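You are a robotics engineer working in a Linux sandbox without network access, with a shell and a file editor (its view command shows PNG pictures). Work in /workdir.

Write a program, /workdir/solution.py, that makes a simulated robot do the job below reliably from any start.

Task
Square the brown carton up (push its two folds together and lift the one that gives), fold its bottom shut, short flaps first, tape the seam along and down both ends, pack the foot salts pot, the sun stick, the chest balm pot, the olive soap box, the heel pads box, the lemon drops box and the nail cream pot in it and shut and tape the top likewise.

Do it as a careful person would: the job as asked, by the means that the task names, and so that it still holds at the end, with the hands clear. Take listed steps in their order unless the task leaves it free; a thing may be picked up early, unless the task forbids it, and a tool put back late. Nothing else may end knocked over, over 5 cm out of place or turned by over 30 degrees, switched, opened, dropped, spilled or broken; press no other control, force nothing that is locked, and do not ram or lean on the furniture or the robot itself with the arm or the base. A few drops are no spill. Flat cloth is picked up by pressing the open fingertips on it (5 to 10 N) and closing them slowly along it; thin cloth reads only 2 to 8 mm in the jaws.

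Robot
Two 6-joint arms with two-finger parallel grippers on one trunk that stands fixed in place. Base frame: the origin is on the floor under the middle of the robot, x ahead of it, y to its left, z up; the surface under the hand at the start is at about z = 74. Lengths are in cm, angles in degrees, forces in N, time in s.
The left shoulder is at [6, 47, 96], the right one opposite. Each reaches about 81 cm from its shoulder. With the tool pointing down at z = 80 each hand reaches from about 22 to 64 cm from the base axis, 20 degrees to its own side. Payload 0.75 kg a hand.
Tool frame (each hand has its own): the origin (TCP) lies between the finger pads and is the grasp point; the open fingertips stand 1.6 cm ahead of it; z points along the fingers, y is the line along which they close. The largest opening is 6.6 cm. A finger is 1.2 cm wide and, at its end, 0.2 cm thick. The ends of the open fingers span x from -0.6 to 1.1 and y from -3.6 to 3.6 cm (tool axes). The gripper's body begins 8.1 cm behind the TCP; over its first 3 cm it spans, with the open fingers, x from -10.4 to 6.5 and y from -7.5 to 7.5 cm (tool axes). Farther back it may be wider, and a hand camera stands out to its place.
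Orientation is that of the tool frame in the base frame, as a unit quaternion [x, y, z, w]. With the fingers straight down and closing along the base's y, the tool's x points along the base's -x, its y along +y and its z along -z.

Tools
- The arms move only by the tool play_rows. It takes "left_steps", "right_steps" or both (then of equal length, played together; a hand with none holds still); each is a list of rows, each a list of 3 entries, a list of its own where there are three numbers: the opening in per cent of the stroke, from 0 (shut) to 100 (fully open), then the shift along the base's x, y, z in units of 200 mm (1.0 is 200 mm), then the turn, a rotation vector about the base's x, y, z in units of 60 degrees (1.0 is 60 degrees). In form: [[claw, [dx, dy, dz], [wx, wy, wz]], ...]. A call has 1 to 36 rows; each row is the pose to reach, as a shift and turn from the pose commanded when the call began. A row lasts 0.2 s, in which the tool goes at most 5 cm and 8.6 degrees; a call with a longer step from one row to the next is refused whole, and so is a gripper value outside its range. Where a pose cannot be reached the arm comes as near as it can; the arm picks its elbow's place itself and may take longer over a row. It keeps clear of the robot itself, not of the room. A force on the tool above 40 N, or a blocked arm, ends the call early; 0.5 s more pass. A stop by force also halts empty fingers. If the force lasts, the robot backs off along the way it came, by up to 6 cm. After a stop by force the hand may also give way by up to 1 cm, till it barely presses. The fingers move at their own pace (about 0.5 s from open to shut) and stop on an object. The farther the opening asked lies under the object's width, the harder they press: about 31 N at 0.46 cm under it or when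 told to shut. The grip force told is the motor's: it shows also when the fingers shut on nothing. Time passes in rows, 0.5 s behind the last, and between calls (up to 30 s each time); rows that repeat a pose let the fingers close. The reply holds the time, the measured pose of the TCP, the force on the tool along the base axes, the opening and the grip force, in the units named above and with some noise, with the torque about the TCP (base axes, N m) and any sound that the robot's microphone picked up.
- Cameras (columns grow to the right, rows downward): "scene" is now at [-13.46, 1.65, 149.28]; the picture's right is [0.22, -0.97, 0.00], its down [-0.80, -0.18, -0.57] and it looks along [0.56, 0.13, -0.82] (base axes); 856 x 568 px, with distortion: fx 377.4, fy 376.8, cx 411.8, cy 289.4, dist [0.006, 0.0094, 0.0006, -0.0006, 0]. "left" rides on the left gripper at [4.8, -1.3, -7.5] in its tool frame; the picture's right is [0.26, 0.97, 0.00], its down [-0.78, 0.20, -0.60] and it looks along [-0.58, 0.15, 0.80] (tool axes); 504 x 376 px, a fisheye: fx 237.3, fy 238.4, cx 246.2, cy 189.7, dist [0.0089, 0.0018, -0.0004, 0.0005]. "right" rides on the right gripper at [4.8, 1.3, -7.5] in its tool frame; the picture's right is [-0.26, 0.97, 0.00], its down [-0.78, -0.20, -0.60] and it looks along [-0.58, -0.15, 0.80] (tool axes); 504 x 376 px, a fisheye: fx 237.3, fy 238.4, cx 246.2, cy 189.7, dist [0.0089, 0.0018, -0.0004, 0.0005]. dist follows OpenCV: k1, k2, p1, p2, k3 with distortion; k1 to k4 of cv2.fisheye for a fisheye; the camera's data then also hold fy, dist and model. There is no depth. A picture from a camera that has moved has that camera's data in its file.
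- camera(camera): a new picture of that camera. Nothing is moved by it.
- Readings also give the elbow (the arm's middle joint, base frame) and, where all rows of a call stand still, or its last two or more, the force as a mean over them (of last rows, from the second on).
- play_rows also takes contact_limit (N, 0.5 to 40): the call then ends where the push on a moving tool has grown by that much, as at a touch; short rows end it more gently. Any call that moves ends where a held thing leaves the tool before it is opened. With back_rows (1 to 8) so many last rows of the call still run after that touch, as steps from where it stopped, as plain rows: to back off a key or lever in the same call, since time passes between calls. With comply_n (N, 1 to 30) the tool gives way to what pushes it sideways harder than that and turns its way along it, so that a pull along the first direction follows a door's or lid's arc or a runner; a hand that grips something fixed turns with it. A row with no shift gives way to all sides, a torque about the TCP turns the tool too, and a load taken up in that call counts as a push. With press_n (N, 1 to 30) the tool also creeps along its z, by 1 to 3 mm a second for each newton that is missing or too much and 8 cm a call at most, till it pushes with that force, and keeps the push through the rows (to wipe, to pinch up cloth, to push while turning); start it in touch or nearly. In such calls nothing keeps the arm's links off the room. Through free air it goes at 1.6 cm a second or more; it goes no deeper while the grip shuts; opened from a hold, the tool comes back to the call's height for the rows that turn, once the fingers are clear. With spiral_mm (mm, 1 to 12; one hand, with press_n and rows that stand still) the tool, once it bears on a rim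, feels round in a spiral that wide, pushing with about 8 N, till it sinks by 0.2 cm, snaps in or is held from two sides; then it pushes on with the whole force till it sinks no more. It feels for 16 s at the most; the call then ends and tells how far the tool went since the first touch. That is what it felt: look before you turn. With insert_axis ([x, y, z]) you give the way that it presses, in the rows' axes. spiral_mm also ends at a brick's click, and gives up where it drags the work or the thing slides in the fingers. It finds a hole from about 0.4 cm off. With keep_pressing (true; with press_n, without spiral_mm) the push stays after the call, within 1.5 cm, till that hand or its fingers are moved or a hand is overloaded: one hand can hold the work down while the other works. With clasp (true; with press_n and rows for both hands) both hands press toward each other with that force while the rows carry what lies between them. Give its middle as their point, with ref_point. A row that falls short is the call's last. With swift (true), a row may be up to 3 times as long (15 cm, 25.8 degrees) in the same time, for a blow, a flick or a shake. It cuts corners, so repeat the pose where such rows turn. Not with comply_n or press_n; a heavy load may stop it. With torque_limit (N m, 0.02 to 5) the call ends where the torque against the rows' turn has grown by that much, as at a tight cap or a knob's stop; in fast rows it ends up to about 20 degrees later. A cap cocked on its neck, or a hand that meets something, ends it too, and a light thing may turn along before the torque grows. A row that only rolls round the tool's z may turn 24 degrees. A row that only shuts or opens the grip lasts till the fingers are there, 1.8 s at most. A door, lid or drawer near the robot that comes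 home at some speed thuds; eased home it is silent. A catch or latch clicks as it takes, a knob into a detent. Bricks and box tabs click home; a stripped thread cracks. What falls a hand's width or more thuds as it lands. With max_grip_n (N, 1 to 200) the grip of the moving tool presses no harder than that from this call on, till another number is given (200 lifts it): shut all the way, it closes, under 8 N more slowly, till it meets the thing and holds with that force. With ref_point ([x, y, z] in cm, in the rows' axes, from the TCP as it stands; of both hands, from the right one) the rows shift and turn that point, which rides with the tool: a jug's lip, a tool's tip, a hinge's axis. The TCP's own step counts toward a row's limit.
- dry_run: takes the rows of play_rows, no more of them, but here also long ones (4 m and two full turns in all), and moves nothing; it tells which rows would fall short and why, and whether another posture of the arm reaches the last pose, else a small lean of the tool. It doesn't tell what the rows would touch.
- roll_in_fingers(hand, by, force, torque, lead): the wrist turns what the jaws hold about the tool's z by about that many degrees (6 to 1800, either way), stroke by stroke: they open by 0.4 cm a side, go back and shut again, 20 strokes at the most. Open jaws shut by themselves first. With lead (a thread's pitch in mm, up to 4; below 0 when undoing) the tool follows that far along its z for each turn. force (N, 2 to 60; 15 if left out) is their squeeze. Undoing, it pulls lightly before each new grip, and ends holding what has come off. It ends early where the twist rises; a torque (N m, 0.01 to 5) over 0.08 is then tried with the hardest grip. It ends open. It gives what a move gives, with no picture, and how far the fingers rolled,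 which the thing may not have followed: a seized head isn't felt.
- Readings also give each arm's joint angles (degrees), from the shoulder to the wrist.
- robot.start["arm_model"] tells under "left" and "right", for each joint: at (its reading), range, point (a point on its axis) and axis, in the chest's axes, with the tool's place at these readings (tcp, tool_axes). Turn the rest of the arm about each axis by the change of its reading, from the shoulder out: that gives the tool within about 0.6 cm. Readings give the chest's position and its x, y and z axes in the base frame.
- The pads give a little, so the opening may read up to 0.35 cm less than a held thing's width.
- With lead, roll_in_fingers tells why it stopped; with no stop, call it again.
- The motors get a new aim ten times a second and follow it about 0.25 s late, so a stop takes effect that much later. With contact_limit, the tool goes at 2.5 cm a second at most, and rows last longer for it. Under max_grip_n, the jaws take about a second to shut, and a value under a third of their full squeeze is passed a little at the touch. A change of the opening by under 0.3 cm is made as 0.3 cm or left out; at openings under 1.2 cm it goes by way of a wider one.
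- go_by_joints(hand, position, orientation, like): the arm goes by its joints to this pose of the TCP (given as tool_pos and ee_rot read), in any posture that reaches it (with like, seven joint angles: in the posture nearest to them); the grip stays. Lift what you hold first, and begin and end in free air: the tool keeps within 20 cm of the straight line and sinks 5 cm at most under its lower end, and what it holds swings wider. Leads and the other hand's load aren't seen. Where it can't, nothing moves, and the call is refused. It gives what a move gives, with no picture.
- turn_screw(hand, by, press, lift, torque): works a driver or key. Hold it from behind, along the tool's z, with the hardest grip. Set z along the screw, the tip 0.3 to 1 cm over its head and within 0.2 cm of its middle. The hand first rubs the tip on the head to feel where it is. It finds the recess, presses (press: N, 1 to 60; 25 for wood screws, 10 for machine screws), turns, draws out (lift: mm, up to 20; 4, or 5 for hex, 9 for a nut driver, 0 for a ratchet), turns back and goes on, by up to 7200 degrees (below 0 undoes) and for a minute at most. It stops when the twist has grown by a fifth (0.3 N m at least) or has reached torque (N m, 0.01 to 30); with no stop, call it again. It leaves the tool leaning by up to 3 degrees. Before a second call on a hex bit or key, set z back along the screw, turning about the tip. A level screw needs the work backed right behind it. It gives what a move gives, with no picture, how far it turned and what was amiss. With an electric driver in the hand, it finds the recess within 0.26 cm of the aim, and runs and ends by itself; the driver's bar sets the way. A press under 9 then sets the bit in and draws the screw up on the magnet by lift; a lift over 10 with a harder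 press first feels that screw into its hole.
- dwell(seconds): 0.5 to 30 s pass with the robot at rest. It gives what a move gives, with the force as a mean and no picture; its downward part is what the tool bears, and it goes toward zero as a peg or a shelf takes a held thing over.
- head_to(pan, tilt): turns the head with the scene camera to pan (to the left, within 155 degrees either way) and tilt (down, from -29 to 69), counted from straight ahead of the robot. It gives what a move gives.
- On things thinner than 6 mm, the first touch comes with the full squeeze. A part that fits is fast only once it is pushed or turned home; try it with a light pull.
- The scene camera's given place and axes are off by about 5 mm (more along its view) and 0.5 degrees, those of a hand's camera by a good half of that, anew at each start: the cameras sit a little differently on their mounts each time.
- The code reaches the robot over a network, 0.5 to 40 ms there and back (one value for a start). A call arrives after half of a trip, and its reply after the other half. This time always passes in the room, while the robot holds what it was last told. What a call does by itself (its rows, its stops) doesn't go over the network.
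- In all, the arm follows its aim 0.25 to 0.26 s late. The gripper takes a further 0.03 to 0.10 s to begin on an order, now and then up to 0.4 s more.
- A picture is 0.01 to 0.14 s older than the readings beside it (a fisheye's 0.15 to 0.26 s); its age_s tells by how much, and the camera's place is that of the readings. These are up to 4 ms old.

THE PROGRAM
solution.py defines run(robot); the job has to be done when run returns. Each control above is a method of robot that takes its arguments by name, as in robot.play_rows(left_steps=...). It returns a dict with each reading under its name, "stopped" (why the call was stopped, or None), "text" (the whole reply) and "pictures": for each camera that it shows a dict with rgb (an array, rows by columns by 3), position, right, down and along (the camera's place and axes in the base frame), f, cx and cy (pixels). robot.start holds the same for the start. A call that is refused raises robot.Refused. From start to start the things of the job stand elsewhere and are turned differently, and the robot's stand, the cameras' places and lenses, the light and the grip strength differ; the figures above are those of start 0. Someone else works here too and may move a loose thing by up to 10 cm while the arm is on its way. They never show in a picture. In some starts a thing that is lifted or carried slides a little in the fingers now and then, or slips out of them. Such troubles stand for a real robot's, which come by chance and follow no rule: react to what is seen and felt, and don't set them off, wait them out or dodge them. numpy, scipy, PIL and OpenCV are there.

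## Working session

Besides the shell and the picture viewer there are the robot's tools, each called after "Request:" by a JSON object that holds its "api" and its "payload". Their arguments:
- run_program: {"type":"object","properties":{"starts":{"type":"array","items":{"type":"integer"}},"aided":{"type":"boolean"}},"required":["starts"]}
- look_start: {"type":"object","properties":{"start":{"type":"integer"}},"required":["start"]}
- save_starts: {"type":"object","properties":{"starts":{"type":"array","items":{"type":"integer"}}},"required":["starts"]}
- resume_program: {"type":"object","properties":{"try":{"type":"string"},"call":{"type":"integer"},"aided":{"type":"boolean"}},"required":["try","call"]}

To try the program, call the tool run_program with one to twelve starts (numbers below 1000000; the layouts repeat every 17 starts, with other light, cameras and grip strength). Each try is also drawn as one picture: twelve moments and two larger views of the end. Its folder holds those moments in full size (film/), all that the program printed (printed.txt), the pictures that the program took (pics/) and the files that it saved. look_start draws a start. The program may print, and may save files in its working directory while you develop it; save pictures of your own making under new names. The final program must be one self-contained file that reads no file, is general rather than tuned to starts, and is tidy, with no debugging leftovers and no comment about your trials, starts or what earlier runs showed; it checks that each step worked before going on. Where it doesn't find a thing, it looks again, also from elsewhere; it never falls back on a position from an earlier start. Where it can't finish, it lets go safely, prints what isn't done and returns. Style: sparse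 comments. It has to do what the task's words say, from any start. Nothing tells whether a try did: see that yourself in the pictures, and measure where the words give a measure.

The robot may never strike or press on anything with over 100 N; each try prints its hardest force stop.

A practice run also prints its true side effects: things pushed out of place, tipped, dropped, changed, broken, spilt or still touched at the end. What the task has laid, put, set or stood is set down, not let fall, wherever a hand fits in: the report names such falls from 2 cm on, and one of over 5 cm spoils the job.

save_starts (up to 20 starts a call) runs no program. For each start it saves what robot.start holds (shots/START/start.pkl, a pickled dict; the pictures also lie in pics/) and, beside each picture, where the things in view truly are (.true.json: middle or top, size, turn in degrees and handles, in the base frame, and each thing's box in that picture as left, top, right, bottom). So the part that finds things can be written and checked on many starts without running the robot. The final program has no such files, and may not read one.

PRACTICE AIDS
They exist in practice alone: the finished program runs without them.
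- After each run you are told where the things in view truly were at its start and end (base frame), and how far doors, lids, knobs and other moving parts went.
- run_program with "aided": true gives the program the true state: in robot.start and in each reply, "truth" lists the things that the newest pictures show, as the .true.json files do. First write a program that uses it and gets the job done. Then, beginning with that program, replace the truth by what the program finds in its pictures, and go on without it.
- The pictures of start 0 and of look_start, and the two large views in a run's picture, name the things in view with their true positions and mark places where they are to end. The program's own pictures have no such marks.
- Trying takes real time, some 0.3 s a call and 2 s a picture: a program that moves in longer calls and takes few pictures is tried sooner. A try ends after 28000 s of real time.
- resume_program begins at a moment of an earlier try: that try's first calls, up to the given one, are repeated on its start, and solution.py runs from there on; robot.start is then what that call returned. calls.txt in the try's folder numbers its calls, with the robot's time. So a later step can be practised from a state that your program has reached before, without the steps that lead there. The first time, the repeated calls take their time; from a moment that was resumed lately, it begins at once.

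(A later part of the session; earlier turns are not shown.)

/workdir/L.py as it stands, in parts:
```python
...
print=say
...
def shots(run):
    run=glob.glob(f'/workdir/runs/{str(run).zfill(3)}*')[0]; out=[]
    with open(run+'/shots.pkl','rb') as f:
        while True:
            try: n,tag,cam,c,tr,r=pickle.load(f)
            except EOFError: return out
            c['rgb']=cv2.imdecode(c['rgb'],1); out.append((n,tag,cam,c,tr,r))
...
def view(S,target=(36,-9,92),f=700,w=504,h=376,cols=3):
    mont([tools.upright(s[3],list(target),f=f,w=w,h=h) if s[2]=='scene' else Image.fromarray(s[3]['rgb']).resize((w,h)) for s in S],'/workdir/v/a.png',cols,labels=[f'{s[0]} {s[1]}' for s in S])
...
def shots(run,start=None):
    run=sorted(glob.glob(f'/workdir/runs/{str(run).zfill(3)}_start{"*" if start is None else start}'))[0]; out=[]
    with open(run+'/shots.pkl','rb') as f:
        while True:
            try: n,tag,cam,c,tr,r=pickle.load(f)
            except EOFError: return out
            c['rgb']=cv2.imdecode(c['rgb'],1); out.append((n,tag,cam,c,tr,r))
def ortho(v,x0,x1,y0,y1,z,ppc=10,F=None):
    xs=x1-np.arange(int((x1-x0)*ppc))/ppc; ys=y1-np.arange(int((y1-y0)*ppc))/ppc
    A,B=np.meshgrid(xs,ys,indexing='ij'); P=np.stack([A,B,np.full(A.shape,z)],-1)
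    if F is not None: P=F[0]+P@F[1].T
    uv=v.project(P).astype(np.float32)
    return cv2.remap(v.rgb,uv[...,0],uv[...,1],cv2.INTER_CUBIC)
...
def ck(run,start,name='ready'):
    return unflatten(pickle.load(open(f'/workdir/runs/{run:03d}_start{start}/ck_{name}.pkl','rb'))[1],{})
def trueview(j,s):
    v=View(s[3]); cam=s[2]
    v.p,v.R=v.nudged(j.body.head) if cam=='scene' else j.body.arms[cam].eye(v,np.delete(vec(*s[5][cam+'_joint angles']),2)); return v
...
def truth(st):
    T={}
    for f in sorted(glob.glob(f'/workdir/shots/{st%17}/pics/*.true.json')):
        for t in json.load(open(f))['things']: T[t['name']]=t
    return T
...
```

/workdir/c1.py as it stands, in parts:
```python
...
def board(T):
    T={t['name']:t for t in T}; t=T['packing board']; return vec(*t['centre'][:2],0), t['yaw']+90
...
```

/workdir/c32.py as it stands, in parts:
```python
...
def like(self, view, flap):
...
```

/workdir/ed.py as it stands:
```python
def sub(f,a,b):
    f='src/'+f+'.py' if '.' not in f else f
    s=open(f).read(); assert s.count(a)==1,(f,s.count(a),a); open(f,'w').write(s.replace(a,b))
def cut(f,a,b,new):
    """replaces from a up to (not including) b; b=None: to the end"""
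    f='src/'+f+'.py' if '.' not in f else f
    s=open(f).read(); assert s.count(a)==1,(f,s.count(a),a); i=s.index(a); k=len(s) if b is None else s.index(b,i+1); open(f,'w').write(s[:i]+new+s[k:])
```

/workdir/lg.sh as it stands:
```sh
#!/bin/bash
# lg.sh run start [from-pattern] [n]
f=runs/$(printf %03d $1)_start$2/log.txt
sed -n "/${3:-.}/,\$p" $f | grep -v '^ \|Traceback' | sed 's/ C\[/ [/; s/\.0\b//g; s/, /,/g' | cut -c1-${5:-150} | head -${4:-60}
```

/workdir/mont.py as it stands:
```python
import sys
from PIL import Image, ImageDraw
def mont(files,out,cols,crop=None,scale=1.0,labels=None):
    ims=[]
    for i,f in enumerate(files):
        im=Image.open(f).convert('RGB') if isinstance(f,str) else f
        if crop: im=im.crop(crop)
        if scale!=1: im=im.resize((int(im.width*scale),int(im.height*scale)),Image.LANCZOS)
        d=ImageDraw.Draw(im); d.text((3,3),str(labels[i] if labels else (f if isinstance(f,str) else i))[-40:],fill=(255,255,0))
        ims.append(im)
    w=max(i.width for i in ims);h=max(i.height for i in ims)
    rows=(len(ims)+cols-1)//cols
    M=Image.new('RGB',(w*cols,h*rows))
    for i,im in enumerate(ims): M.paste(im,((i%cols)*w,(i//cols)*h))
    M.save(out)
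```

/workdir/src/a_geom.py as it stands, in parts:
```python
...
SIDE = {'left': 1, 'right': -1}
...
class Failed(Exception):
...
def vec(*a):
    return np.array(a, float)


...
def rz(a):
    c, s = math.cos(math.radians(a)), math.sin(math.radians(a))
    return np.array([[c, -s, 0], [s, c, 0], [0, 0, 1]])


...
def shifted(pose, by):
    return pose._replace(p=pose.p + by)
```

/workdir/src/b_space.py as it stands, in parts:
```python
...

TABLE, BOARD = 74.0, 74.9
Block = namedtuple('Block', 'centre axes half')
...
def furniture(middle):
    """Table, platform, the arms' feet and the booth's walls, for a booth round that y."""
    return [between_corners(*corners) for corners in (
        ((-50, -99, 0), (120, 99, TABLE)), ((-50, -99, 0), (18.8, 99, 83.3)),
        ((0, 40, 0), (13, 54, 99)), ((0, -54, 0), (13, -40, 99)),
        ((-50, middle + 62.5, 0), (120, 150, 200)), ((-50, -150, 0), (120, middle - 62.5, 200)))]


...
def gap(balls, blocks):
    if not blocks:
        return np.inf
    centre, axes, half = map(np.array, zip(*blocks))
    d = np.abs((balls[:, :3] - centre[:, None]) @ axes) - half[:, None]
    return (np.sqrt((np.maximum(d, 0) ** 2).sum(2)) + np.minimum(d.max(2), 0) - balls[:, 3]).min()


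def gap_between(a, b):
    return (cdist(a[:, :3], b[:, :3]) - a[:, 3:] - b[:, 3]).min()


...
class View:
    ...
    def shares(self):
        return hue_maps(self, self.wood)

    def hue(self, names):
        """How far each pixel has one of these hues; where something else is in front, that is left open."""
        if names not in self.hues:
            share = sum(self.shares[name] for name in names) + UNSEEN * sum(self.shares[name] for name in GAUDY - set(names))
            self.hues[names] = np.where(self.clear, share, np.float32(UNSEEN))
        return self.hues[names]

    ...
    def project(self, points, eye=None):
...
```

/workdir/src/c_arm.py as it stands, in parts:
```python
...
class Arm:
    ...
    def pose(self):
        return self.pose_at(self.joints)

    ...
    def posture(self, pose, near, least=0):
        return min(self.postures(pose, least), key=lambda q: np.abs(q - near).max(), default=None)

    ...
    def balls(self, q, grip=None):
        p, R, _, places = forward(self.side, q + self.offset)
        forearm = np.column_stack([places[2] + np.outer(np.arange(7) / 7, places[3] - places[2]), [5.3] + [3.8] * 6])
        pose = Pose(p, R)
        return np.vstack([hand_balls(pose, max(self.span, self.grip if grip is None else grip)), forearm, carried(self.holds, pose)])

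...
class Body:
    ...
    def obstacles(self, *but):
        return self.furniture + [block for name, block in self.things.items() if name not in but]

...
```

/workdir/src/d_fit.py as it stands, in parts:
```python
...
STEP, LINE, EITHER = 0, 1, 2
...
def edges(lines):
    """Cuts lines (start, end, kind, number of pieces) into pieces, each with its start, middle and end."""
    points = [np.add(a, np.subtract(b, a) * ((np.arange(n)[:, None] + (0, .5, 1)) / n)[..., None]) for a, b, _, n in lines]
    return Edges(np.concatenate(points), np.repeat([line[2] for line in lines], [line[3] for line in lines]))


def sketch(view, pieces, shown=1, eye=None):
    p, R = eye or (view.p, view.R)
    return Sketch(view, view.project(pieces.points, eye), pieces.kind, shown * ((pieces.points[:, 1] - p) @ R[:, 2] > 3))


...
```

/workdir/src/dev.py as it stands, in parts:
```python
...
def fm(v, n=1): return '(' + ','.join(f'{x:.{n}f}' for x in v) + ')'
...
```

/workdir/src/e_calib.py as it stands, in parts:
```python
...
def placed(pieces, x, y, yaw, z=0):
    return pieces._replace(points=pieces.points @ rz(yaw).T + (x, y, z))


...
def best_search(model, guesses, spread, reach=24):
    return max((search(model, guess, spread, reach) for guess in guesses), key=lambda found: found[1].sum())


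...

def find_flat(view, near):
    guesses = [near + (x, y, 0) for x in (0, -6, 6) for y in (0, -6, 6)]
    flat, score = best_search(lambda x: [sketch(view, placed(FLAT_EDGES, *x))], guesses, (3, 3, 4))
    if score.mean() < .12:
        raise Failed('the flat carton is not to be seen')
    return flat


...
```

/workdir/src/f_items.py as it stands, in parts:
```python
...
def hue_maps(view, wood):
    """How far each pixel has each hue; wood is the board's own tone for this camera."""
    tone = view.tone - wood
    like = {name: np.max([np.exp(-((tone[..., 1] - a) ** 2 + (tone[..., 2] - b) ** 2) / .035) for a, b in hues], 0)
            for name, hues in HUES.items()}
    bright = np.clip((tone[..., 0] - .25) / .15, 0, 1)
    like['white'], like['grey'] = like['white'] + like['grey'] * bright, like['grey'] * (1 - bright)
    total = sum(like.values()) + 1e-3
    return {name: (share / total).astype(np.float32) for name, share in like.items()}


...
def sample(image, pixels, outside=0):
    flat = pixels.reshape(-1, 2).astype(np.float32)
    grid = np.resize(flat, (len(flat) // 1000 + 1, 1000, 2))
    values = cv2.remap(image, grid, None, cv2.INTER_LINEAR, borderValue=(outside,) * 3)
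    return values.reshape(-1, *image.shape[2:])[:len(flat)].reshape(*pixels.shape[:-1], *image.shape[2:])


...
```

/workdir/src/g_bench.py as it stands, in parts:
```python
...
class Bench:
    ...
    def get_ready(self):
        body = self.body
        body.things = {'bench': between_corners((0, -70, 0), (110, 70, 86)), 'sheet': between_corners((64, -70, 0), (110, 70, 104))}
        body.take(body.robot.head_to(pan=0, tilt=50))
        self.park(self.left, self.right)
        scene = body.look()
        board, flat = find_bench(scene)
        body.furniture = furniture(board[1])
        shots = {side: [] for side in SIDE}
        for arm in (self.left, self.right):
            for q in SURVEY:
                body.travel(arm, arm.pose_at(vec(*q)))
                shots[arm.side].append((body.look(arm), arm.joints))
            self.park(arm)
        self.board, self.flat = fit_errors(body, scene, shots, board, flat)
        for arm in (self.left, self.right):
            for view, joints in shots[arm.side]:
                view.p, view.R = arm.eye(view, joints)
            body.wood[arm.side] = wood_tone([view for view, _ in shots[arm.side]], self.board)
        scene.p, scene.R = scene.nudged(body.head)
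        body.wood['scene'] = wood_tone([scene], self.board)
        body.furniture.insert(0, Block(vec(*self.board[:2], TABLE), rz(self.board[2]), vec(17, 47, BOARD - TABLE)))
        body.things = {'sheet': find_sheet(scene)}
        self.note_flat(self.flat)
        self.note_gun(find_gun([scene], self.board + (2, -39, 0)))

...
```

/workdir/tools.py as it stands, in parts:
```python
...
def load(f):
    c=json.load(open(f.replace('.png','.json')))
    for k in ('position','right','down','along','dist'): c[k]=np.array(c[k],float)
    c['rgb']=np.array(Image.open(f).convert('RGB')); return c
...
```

View /workdir/v/a.png

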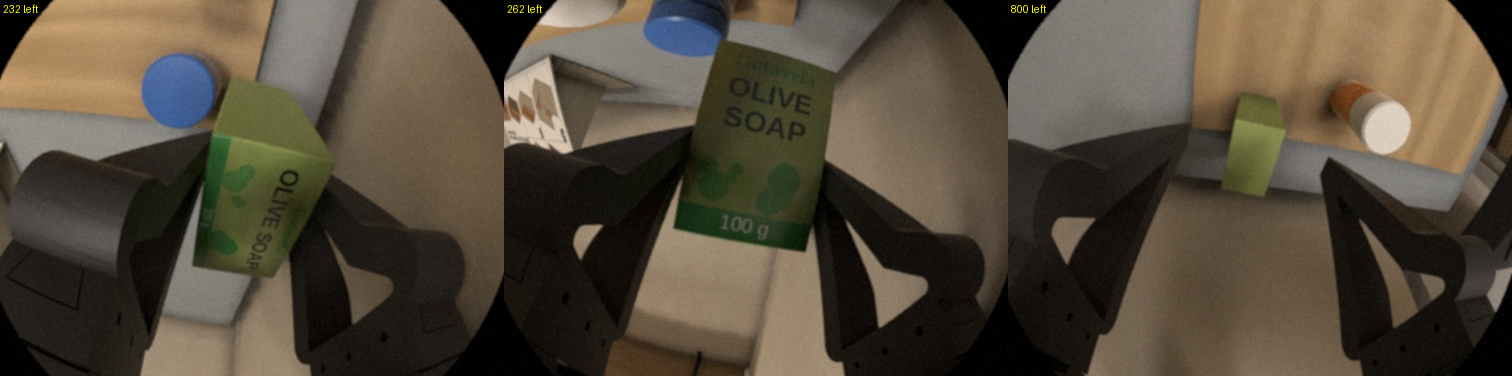

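```bash
cd /workdir; cat > c46.py <<'EOF'
from L import *
ims=[];lab=[]
for st in range(1,7):
    j=ck(102,st,'s1'); s=shots(102,st)[0]; v=trueview(j,s)
    im=np.ascontiguousarray(ortho(v,10,100,-85,85,74,3))
    for y in (j.board[1]+62.5,j.board[1]-62.5): u=int((85-y)*3); im[::4,u]=(255,0,0)
    ims.append(Image.fromarray(im)); lab.append(f'{st} b{fm(j.board)}')
mont(ims,'v/a.png',3,labels=lab)
EOF
OMP_NUM_THREADS=1 python c46.py; ls runs | grep -c start; ls -d runs/063*
```

```text
123
runs/063_start0
runs/063_start10
runs/063_start13
runs/063_start16
runs/063_start2
runs/063_start3
runs/063_start7
runs/063_start9
```

View /workdir/v/a.png

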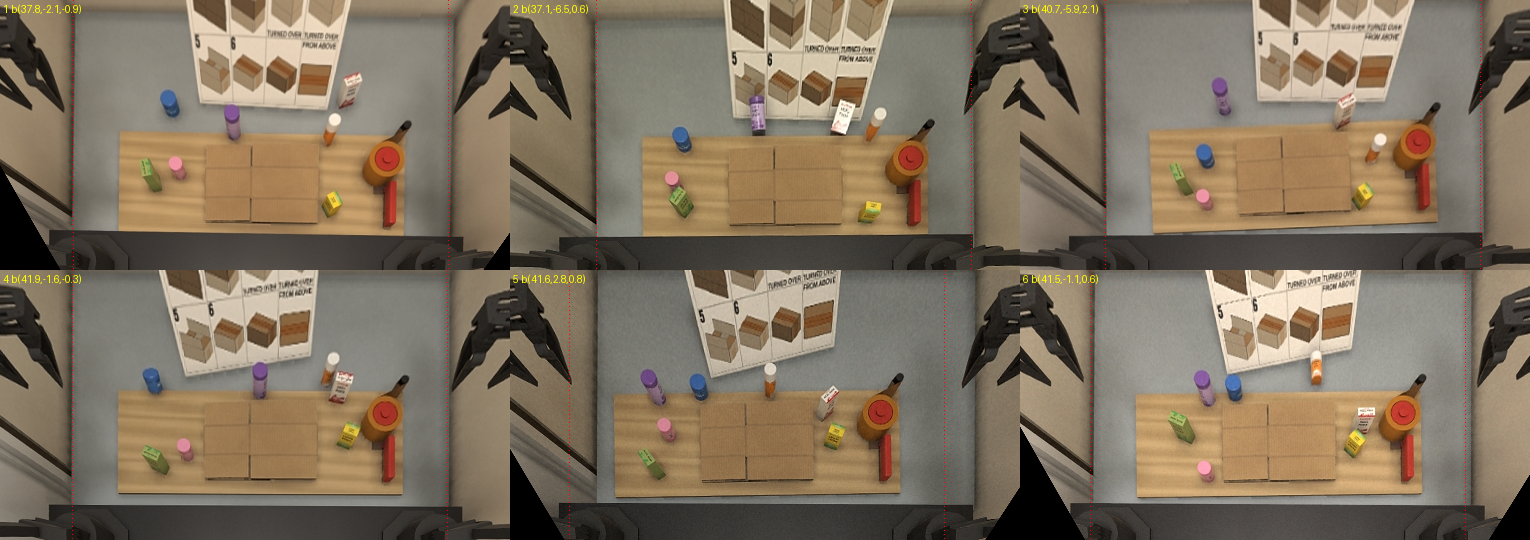

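```bash
cd /workdir; cat > /tmp/e.py <<'EOF'
from ed import *
sub('e_calib',"def find_flat(view, near):",'''def find_booth(view):
    """The y of the middle between the booth's side walls, from where they meet the table."""
    feet = edges([((28, y, TABLE), (88, y, TABLE), STEP, 20) for y in (-BOOTH, BOOTH)])
    middle, score = best_search(lambda x: [sketch(view, placed(feet, 0, *x, 0))], [(y,) for y in range(-12, 13, 4)], (3,), 16)
    if score.mean() < .15:
        raise Failed('the walls of the booth are not to be seen')
    return middle[0]  #D find_booth.score = score.mean()


def find_flat(view, near):''')
sub('e_calib',"    return middle[0]  #D find_booth.score = score.mean()\n","    #D find_booth.score = score.mean()\n    return middle[0]\n")
sub('b_space',"TABLE, BOARD = 74.0, 74.9","TABLE, BOARD, BOOTH = 74.0, 74.9, 62.5")
sub('b_space',"middle + 62.5","middle + BOOTH"); sub('b_space',"middle - 62.5","middle - BOOTH")
sub('g_bench',"furniture(board[1])","furniture(find_booth(scene))")
sub('g_bench',"""        body.furniture.insert(0, Block(vec(*self.board[:2], TABLE), rz(self.board[2]), vec(17, 47, BOARD - TABLE)))
""","""        board = Block(vec(*self.board[:2], TABLE), rz(self.board[2]), vec(17, 47, BOARD - TABLE))
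        body.furniture = [board, *furniture(find_booth(scene))]
""")
EOF
python /tmp/e.py; cat > c47.py <<'EOF'
from L import *
for st in range(17):
    S=pickle.load(open(f'shots/{st}/start.pkl','rb')); v=View(S['pictures']['scene']); T=truth(st)
    try: m=find_booth(v)
    except Failed: m=np.nan
    print(st,f'{m:.1f} {find_booth.score:.2f}',T.get('packing board',{}).get('centre'))
for st in range(1,7):
    j=ck(102,st,'s1'); v=trueview(j,shots(102,st)[0]); print(st,f'{find_booth(v):.1f} {find_booth.score:.2f}',end='; ')
EOF
OMP_NUM_THREADS=1 python c47.py
```

```text
0 -6.1 0.43 [42.1, -3.7, 74.4]
1 0.5 0.54 [37.5, -1.5, 74.4]
2 -6.4 0.67 [37.5, -6.5, 74.4]
3 -5.3 0.44 [40.8, -6.1, 74.4]
4 -1.6 0.56 [42.5, -1.5, 74.4]
5 -5.2 0.46 [41.5, 3.0, 74.4]
6 0.7 0.34 [41.6, -0.3, 74.4]
7 -6.9 0.40 [40.7, -6.9, 74.4]
8 -6.3 0.63 [41.2, -1.3, 74.4]
9 -5.8 0.45 [42.5, -5.3, 74.4]
10 -5.1 0.33 [41.3, 1.1, 74.4]
11 0.2 0.45 [36.2, -3.0, 74.4]
12 -2.4 0.45 [36.7, -3.4, 74.4]
13 -1.5 0.58 [37.1, -2.4, 74.4]
14 -6.6 0.56 [42.5, -6.5, 74.4]
15 -4.6 0.42 [41.9, 1.3, 74.4]
16 -5.5 0.47 [42.5, -6.5, 74.4]
1 -2.5 0.38; 2 -4.5 0.40; 3 -6.2 0.46; 4 -1.6 0.50; 5 -6.5 0.44; 6 -2.4 0.45; 
```

```bash
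cd /workdir; cat > c47.py <<'EOF'
from L import *
def walls(view):
    out=[]
    for k in (1,-1):
        ys=k*np.arange(50,78,.25); px=view.project(np.stack(np.broadcast_arrays(np.arange(30,88.)[:,None],ys,TABLE),-1))
        warm,clear=sample(view.tone,px)[...,1:].sum(2),sample(view.clear,px)
        step=((warm[:,6:]-warm[:,:-6])*clear[:,6:]*clear[:,:-6]).mean(0); i=step.argmax(); out+=[ys[i+3],step[i]]
    return out
for st in range(17):
    S=pickle.load(open(f'shots/{st}/start.pkl','rb')); v=View(S['pictures']['scene']); T=truth(st); w=walls(v)
    print(st,fm(w,2),f'mid {(w[0]+w[2])/2:.1f} width {w[0]-w[2]:.1f}',T.get('packing board',{}).get('centre')[1])
for st in range(1,7):
    j=ck(102,st,'s1'); v=trueview(j,shots(102,st)[0]); w=walls(v); print(st,fm(w,2),f'mid {(w[0]+w[2])/2:.1f} width {w[0]-w[2]:.1f}')
EOF
OMP_NUM_THREADS=1 python c47.py
```

```text
0 (56.75,0.28,-69.00,0.14) mid -6.1 width 125.8 -3.7
1 (63.25,0.32,-62.50,0.22) mid 0.4 width 125.8 -1.5
2 (56.25,0.32,-69.00,0.24) mid -6.4 width 125.2 -6.5
3 (57.25,0.31,-69.25,0.20) mid -6.0 width 126.5 -6.1
4 (61.25,0.31,-63.25,0.27) mid -1.0 width 124.5 -1.5
5 (57.25,0.24,-70.00,0.15) mid -6.4 width 127.2 3.0
6 (61.75,0.27,-63.75,0.15) mid -1.0 width 125.5 -0.3
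7 (55.75,0.21,-69.00,0.12) mid -6.6 width 124.8 -6.9
8 (56.25,0.27,-67.75,0.29) mid -5.8 width 124.0 -1.3
9 (57.00,0.27,-68.75,0.19) mid -5.9 width 125.8 -5.3
10 (57.50,0.20,-69.25,0.14) mid -5.9 width 126.8 1.1
11 (63.00,0.29,-62.75,0.24) mid 0.1 width 125.8 -3.0
12 (60.25,0.32,-66.25,0.21) mid -3.0 width 126.5 -3.4
13 (61.25,0.31,-64.25,0.23) mid -1.5 width 125.5 -2.4
14 (55.75,0.29,-69.00,0.30) mid -6.6 width 124.8 -6.5
15 (58.00,0.25,-69.25,0.07) mid -5.6 width 127.2 1.3
16 (57.25,0.29,-69.00,0.22) mid -5.9 width 126.2 -6.5
1 (60.75,0.30,-65.50,0.28) mid -2.4 width 126.2
2 (56.75,0.32,-69.50,0.21) mid -6.4 width 126.2
3 (56.75,0.32,-69.25,0.20) mid -6.2 width 126.0
4 (61.25,0.32,-64.75,0.29) mid -1.8 width 126.0
5 (56.25,0.33,-70.00,0.22) mid -6.9 width 126.2
6 (60.50,0.30,-65.25,0.31) mid -2.4 width 125.8
```

```bash
cd /workdir; cat >> L.py <<'EOF'
def forces(run,st):
    F=[]
    with open(f'/workdir/runs/{run:03d}_start{st}/forces.pkl','rb') as f:
        while True:
            try: F.append(pickle.load(f))
            except EOFError: return F
EOF
for s in 1 2 3 4 5 6; do grep -h -A3 ' away ' runs/102_start$s/log.txt | grep -v STOP | sed 's/ l([^)]*)o[0-9.]*//; s/[a-z][bt]=[-0-9]* //g; s/, /,/g; s/seen ([^)]*)/seen/' | tr '\n' '|'; echo; done
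cat > c48.py <<'EOF'
from L import *
for st in range(1,7):
    n=[int(l.split()[0]) for l in open(f'runs/102_start{st}/log.txt') if ' over l' in l][0]
    print(st,[(m,fm(f,0)) for m,s,row in forces(102,st) if n-4<m<n+2 for h,q,dq,f,t,p in row if h=='right'])
EOF
OMP_NUM_THREADS=1 python c48.py; ./lg.sh 102 4 'chest balm pot slipped' 12 170;  grep -B4 'chest balm pot slipped' runs/102_start4/log.txt | cut -c1-170; ./lg.sh 102 6 '^== clearing' 60 130 | grep -i 'heel\|STOP\|Once'
```

```text
217 away r(-0.4,-0.1,-0.6)o1.3 a=96 C[37.1,5.4,75.1] y-92.0 t0|219 over r(0.1,-1.1,-1.5)o1.2 a=135 C[37.1,3.3,75.1] y-90.0 t0|221 back r(0.0,-0.0,-0.3)o3.0 a=102 C[36.8,3.1,75.1] y-90.0 t0|229 seen 121 | a=81 C[36.8,3.1,75.1] y-90.0 t0|
248 away r(-0.1,-0.2,-0.5)o1.4 a=97 C[37.3,0.6,75.1] y-93.0 t0|250 over r(0.0,-1.2,-1.5)o1.2 a=135 C[37.0,-1.5,75.1] y-90.0 t0|252 back r(-0.0,-0.2,-0.4)o3.0 a=101 C[36.5,-1.6,75.1] y-89.0 t0|260 seen 126 | a=82 C[36.5,-1.6,75.1] y-89.0 t0|
288 away r(-0.7,0.1,-0.5)o1.3 a=97 C[40.2,1.2,75.1] y-93.0 t0|290 over r(-0.2,-1.2,-1.4)o1.2 a=135 C[40.0,-1.2,75.1] y-93.0 t0|292 back r(-0.3,0.0,-0.6)o3.0 a=102 C[42.3,0.2,75.3] y-105.0 t1|300 seen 133 | a=81 C[44.5,0.4,75.1] y-112.0 t0|
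231 away r(-0.3,-0.2,-0.5)o1.2 a=95 C[42.3,5.7,75.1] y-92.0 t0|233 over r(0.0,-1.3,-1.5)o1.1 a=135 C[42.2,3.2,75.1] y-94.0 t0|235 back r(-0.2,-0.1,-0.4)o3.0 a=99 C[44.6,5.1,75.4] y-108.0 t2|243 seen 146 | a=79 C[46.5,4.8,75.1] y-113.0 t0|
293 away r(-0.5,-0.2,-0.7)o1.3 a=96 C[41.0,10.2,75.1] y-91.0 t0|295 over r(0.0,0.0,0.0)o1.1 a=135 C[40.3,6.6,75.1] y-89.0 t0|297 back r(-0.1,-0.3,-0.9)o3.0 a=102 C[40.5,7.2,75.1] y-88.0 t0|
508 away r(-0.6,-0.2,-0.8)o1.4 a=96 C[41.2,6.9,75.1] y-93.0 t0|510 over r(-0.1,-1.2,-1.8)o1.3 a=135 C[41.0,4.7,75.1] y-95.0 t0|512 back r(-0.3,0.0,-0.4)o3.0 a=93 C[43.8,8.2,75.4] y-105.0 t2|520 seen 131 | a=77 C[45.6,7.3,75.1] y-112.0 t0|
1 [(216, '(-5,-6,23)'), (218, '(-9,-14,21)'), (220, '(8,8,-2)')]
2 [(247, '(-5,-4,24)'), (249, '(-8,-13,23)'), (251, '(7,6,-2)')]
3 [(287, '(-7,-4,23)'), (289, '(-12,-16,26)'), (291, '(10,7,-3)')]
4 [(230, '(-5,-4,23)'), (232, '(-11,-14,23)'), (234, '(9,8,-3)')]
5 [(292, '(-4,-4,22)'), (294, '(7,6,3)'), (296, '(10,9,-2)')]
6 [(507, '(-6,-4,21)'), (509, '(-13,-14,22)'), (511, '(10,8,-3)')]
Once more: the chest balm pot slipped.
Once more: the right arm finds no way to [ 31. -41. 108.].
Once more: the right arm finds no way to [ 31. -41. 108.].
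Once more: the right arm finds no way to [ 31. -41. 108.].
Once more: the right arm finds no way to [ 31. -41. 108.].
528 seen (40.8,-12,46.1,0,-45.7,0.9,-49.2,-1.3) 130 | a=89 bt=-51 ft=-46 lt=-0 rt=0 [46.6,-6.3,80.1] y-44 t90
Once more: the chest balm pot could not be packed.
clasped -0.2009732285352932
536 clasp l(0.1,-0.2,0.6)o6.6 r(0.4,0.1,0.3)o6.6 a=89 lt=-0 rb=90 rt=0 [46.8,-6.4,80.2] y-43 t90
538 rolled l(-0.2,-0.5,0.8)o6.6 r(0.2,-0.1,0.1)o6.6 a=89 lb=90 lt=-0 rb=90 rt=0 [47.3,-6.8,81.6] y-45 t91
540 down l(0.1,-0.3,0.8)o6.6 r(0.3,-0,0.6)o6.6 a=89 lt=-0 rb=90 rt=0 [47.5,-6.7,80.1] y-46 t90
542 free l(-0.1,-0,-0.3)o6.6 r(0.1,-0.1,-0)o6.6 a=89 bt=-42 ft=-40 lt=-0 rt=0 [46.9,-6.1,80.1] y-41 t90
478 ches True 1.83 (52.9,40.5,77.0) seen (-0.1,0.4,-0.0) tilt0 true (0.0,0.4,0.0) tilt0
485 hold ches 1.21 o4.6 (-0.2,0.1,-0.3) tilt1 true (-0.2,0.1,-0.3) tilt1
498 ches True 1.27 (28.9,8.4,77.0) seen (-0.4,-0.4,0.0) tilt0 true (-0.0,-0.4,0.0) tilt0
STOP 503 stopped in row 1 (right hand): the held thing left the tool; the commanded pose is now the measured one
Once more: the chest balm pot slipped.
126 inspect heel False (45.6,-27.5,78.4) tilt0 [46.1,-26.4,78.4] 0
135 inspect heel False (45.7,-27.5,78.4) tilt0 [46.1,-26.4,78.4] 0
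158 inspect heel False (39.9,-24.3,77.1) tilt90 [46.1,-26.4,78.4] 0
Once more: the heel pads box is not to be found.
176 inspect heel False (45.7,-27.5,78.4) tilt0 [46.1,-26.4,78.4] 0
199 inspect heel False (42.3,-25.9,77.9) tilt88 [46.1,-26.4,78.4] 0
214 inspect heel False (39.5,-25.5,78.4) tilt0 [46.1,-26.4,78.4] 0
Once more: the heel pads box is not to be found.
223 inspect heel False (45.7,-27.5,78.4) tilt0 [46.1,-26.4,78.4] 0
246 inspect heel False (39.9,-24.1,77.1) tilt90 [46.1,-26.4,78.4] 0
257 inspect heel False (45.4,-27.5,78.4) tilt0 [46.1,-26.4,78.4] 0
268 inspect heel False (45.5,-27.5,78.4) tilt0 [46.1,-26.4,78.4] 0
277 inspect heel False (43.4,-27.3,77.6) tilt90 [46.1,-26.4,78.4] 0
Once more: the heel pads box is not to be found.
286 inspect heel False (45.7,-27.5,78.4) tilt0 [46.1,-26.4,78.4] 0
309 inspect heel False (40,-24.6,77.4) tilt90 [46.1,-26.4,78.4] 0
318 inspect heel False (45.6,-27.4,78.4) tilt0 [46.1,-26.4,78.4] 0
327 inspect heel False (45.7,-27.4,78.4) tilt0 [46.1,-26.4,78.4] 0
336 inspect heel False (44.4,-27.8,78.4) tilt0 [46.1,-26.4,78.4] 0
Once more: the heel pads box is not to be found.
411 inspect heel False (50.9,-28.1,76.3) tilt90 [51.3,-26.7,76.3] 90
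417 inspect heel True (51,-27.7,76.1) tilt90 [51.3,-26.7,76.3] 90
423 heel True 0.64 (50.8,-27.8,76.1) seen (-0.2,-0.1,-0) tilt87 true (0,1,0.2) tilt90
STOP 429 stopped in row 31 (right hand): the force on the tool changed by as much as was asked; the commanded pose now lies on the
Once more: the right arm was stopped on its way.
445 inspect heel True (50.6,-25.3,76.2) tilt89 [51.1,-24.1,76.3] 90
449 heel True 0.99 (50.6,-25.1,76.1) seen (-0,0.2,-0.1) tilt88 true (0.2,1.2,0.1) tilt90
456 hold heel -0.08 o4.9 (0,0,0) tilt90 true (1,0,-0.9) tilt88
465 heel False 0.35 (47.9,-26.9,76.1) seen (0.1,0.1,-0.2) tilt88 true (0,1.2,-0) tilt90
Once more: the heel pads box is not where it was.
476 inspect heel True (47.7,-27.1,76.1) tilt90 [48.1,-25.8,76.3] 90
479 heel True 1.51 (47.7,-27.2,76) seen (0.1,-0.1,-0.1) tilt88 true (0.1,1.3,0.2) tilt90
487 hold heel 0.68 o4.9 (0.3,0,-0.3) tilt1 true (-0.8,1,-0.1) tilt177
```

```bash
cd /workdir; cat > c49.py <<'EOF'
from L import *
j=ck(102,6,'s2'); S=shots(102,6); it=j.items[4]; j.carton=None
print(j.body.wood)
ims=[];lab=[]
for s in S:
    if s[0] in (122,126,131,135,411,423,456) or (112<s[0]<136 and s[2]=='right'):
        v=trueview(j,s); v.wood=j.body.wood[s[2]]
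        t=[t for t in s[4] if t['name']==it.name]
        if not t: continue
        c=vec(*t[0]['centre'])+(-.4,-1.1,0); px=v.project(c); patch=(v.tone-v.wood)[int(px[1])-6:int(px[1])+6,int(px[0])-6:int(px[0])+6].reshape(-1,3)
        print(s[0],s[2],np.median(patch,0),{k:round(float(v.shares[k][int(px[1])-6:int(px[1])+6,int(px[0])-6:int(px[0])+6].mean()),2) for k in ('white','grey','red','wood')})
        ims.append(Image.fromarray(s[3]['rgb'])); lab.append(f'{s[0]}')
        ims.append(Image.fromarray((v.hue(('white','red'))*255).clip(0,255).astype(np.uint8)).convert('RGB')); lab.append('')
mont(ims[:6],'v/a.png',2,labels=lab)
EOF
OMP_NUM_THREADS=1 python c49.py
```

```text
{'left': array([4.9 , 0.32, 0.45], dtype=float32), 'right': array([4.9 , 0.37, 0.48], dtype=float32), 'scene': array([5.05, 0.4 , 0.51], dtype=float32)}
123 right [ 0.45 -0.28 -0.39] {'white': 0.76, 'grey': 0.11, 'red': 0.01, 'wood': 0.03}
126 right [-0.17 -0.03 -0.1 ] {'white': 0.12, 'grey': 0.0, 'red': 0.0, 'wood': 0.87}
132 right [ 0.43 -0.27 -0.39] {'white': 0.76, 'grey': 0.11, 'red': 0.01, 'wood': 0.03}
135 right [-0.18 -0.03 -0.1 ] {'white': 0.13, 'grey': 0.0, 'red': 0.0, 'wood': 0.86}
411 right [ 0.59 -0.27 -0.38] {'white': 0.79, 'grey': 0.0, 'red': 0.01, 'wood': 0.1}
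423 right [ 0.19  0.19 -0.36] {'white': 0.26, 'grey': 0.0, 'red': 0.11, 'wood': 0.07}
456 right [-0.39  0.23 -0.27] {'white': 0.2, 'grey': 0.01, 'red': 0.04, 'wood': 0.2}
```

View /workdir/v/a.png

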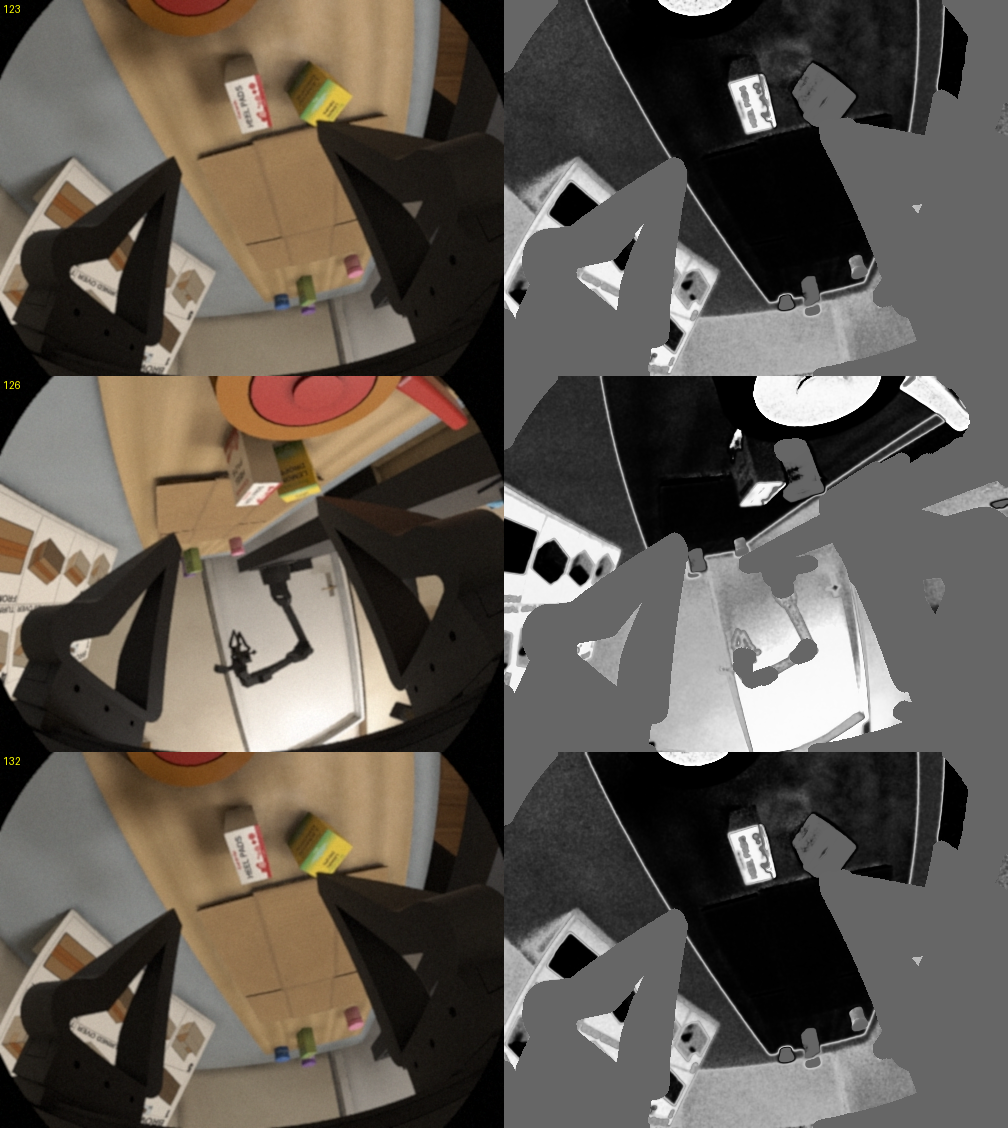

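```bash
cd /workdir; cat > /tmp/e.py <<'EOF'
from ed import *
cut('e_calib',"def find_booth","def find_flat(view, near):",'''def find_booth(view):
    """The y of the middle between the booth's walls, which look warmer than the table at their feet."""
    middles, steps = np.arange(-15, 15, .25), 0
    for k in SIDE.values():
        ys = middles + k * (BOOTH + vec(-.7, .7)[:, None])
        pixels = view.project(np.stack(np.broadcast_arrays(np.arange(30, 88)[:, None, None], ys, TABLE), -1))
        warmth = sample(view.tone, pixels)[..., 1:].sum(3)
        steps += ((warmth[:, 1] - warmth[:, 0]) * sample(view.clear, pixels).min(1)).mean(0)
    if steps.max() < .15:
        raise Failed('the walls of the booth are not to be seen')
    return middles[steps.argmax()]


''')
sub('b_space',"74.9, 62.5","74.9, 63")
sub('b_space',"middle + BOOTH","middle + BOOTH - .5"); sub('b_space',"middle - BOOTH,","middle - BOOTH + .5,")
sub('f_items',"""    total = sum(like""","""    shaded = np.clip(-tone[..., 0] / .15, 0, 1) * np.clip((-.05 - tone[..., 1] - tone[..., 2]) / .08, 0, 1)
    like['white'], like['wood'] = like['white'] + .6 * like['wood'] * shaded, like['wood'] * (1 - .6 * shaded)
    total = sum(like""")
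EOF
python /tmp/e.py; cat > c49.py <<'EOF'
from L import *
ims=[];lab=[]
for st in range(1,7):
    j=ck(102,st,'s2'); S=shots(102,st); it=j.items[4]; j.carton=None
    print(find_booth(trueview(j,S[0])),end=' ')
    ns=[int(l.split()[0]) for l in open(f'runs/102_start{st}/log.txt') if l.split()[1:2] in (['heel'],) or ' inspect heel' in l]
    for s in [s for s in S if s[0] in (ns[0],ns[-2])]:
        v=trueview(j,s); v.wood=j.body.wood[s[2]]
        t=[t for t in s[4] if t['name']==it.name]
        if not t: continue
        px=v.project(vec(*t[0]['centre'])).astype(int).clip(80,(424,296)); c=np.s_[px[1]-80:px[1]+80,px[0]-80:px[0]+80]
        ims.append(Image.fromarray(s[3]['rgb'][c])); lab.append(f'{st}:{s[0]}')
        ims.append(Image.fromarray((v.hue(('white','red'))*255).clip(0,255).astype(np.uint8)[c]).convert('RGB')); lab.append('')
mont(ims,'v/a.png',8,labels=lab)
EOF
OMP_NUM_THREADS=1 python c49.py
```

```text
-2.5 -6.5 -6.25 -1.75 -6.75 -2.5 
```

View /workdir/v/a.png

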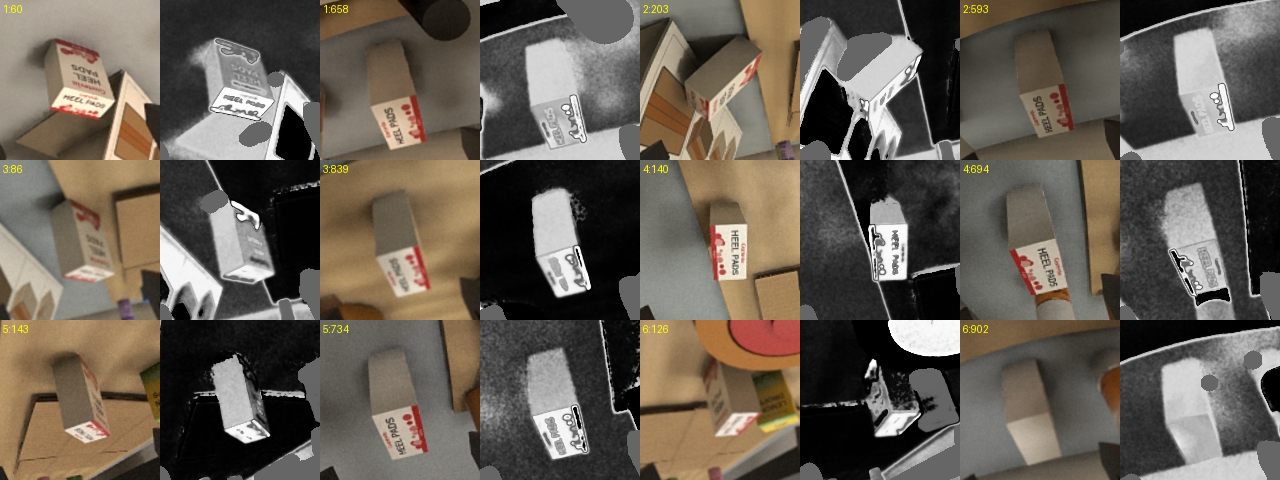

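```bash
cd /workdir; ls runs/102_start4/ck_c5*; cat c27.py | head -12; cat > c50.py <<'EOF'
from L import *
from fake import Fake
import glob
n=sorted(glob.glob('runs/102_start4/ck_c5*'))[0].split('_')[-1][:-4]; print(n)
j=ck(102,4,n); a=j.right; b=j.body
print(a.q,a.pose.p,a.aim.p,a.grip)
for name,blk in b.things.items(): print(name,round(gap(a.balls(a.q),[blk]),1),end='; ')
print(gap(a.balls(a.q),b.furniture), gap_between(a.balls(a.q),j.left.balls(j.left.q)))
print(b.things['carton'])
for up in (4,8,16): 
    q=a.posture(shifted(a.pose,up*Z),a.q); print(up,q,gap(a.balls(q),b.obstacles()))
EOF
OMP_NUM_THREADS=1 python c50.py
```

```text
runs/102_start4/ck_c511.pkl
runs/102_start4/ck_c528.pkl
runs/102_start4/ck_c549.pkl
runs/102_start4/ck_c570.pkl
runs/102_start4/ck_c591.pkl
from fake import *
def offline(run,st,name):
    j=ck(run,st,name); f=Fake({h:a.joints for h,a in j.body.arms.items()}); j.body.robot=f; j.dev=lambda *a:None; return j
if __name__=='__main__':
    j=offline(85,2,'pack0'); it=j.items[6]
    stands = [vec(max(26, j.board[0] - 13) + x, y) for x, y in ((0, 9), (0, 11), (2, 11), (0, 7))]
    m=j.plan_storing(it,stands,j.packing_hold); print(m.worth,m.put.p,m.put.R.round(2),m.hold.p)
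    a=m.arm; print(why(j,a,[shifted(m.put,7*Z),m.put],(it.name,))); print(why(j,a,pick_way(held_at(it,m.hold)),(it.name,)))
    for n,b in j.body.things.items(): print(n,fm(b.centre),round(gap(a.balls(a.postures(shifted(m.put,7*Z))[0]),[b]),1))
    print(j.board)
c511
[69.07 32.9  83.02 -6.86 34.33 17.03] [27.79  6.18 86.7 ] [27.85  6.36 87.39] 6.59
sheet 37.0; carton 3.1; gun handle 37.8; gun roll 36.3; gun head 44.1; sun stick 52.6; foot salts pot 34.6; heel pads box 47.6; lemon drops box 44.5; nail cream pot 31.3; olive soap box 30.0; chest balm pot 6.8; 6.168736763641269 0.9172307013167167
Block(centre=array([ 40.74, -12.21,  83.77]), axes=array([[ 0.69, -0.72,  0.  ],
       [ 0.72,  0.69,  0.  ],
       [ 0.  ,  0.  ,  1.  ]]), half=array([13.51, 11.5 ,  8.91]))
4 [69.   30.3  80.36 -5.5  40.38 15.42] 4.126896675787615
8 [69.   27.84 76.5  -4.74 46.66 14.35] 6.164140668521226
16 [69.   25.57 64.74 -3.71 60.61 12.58] 11.08588407375062
```

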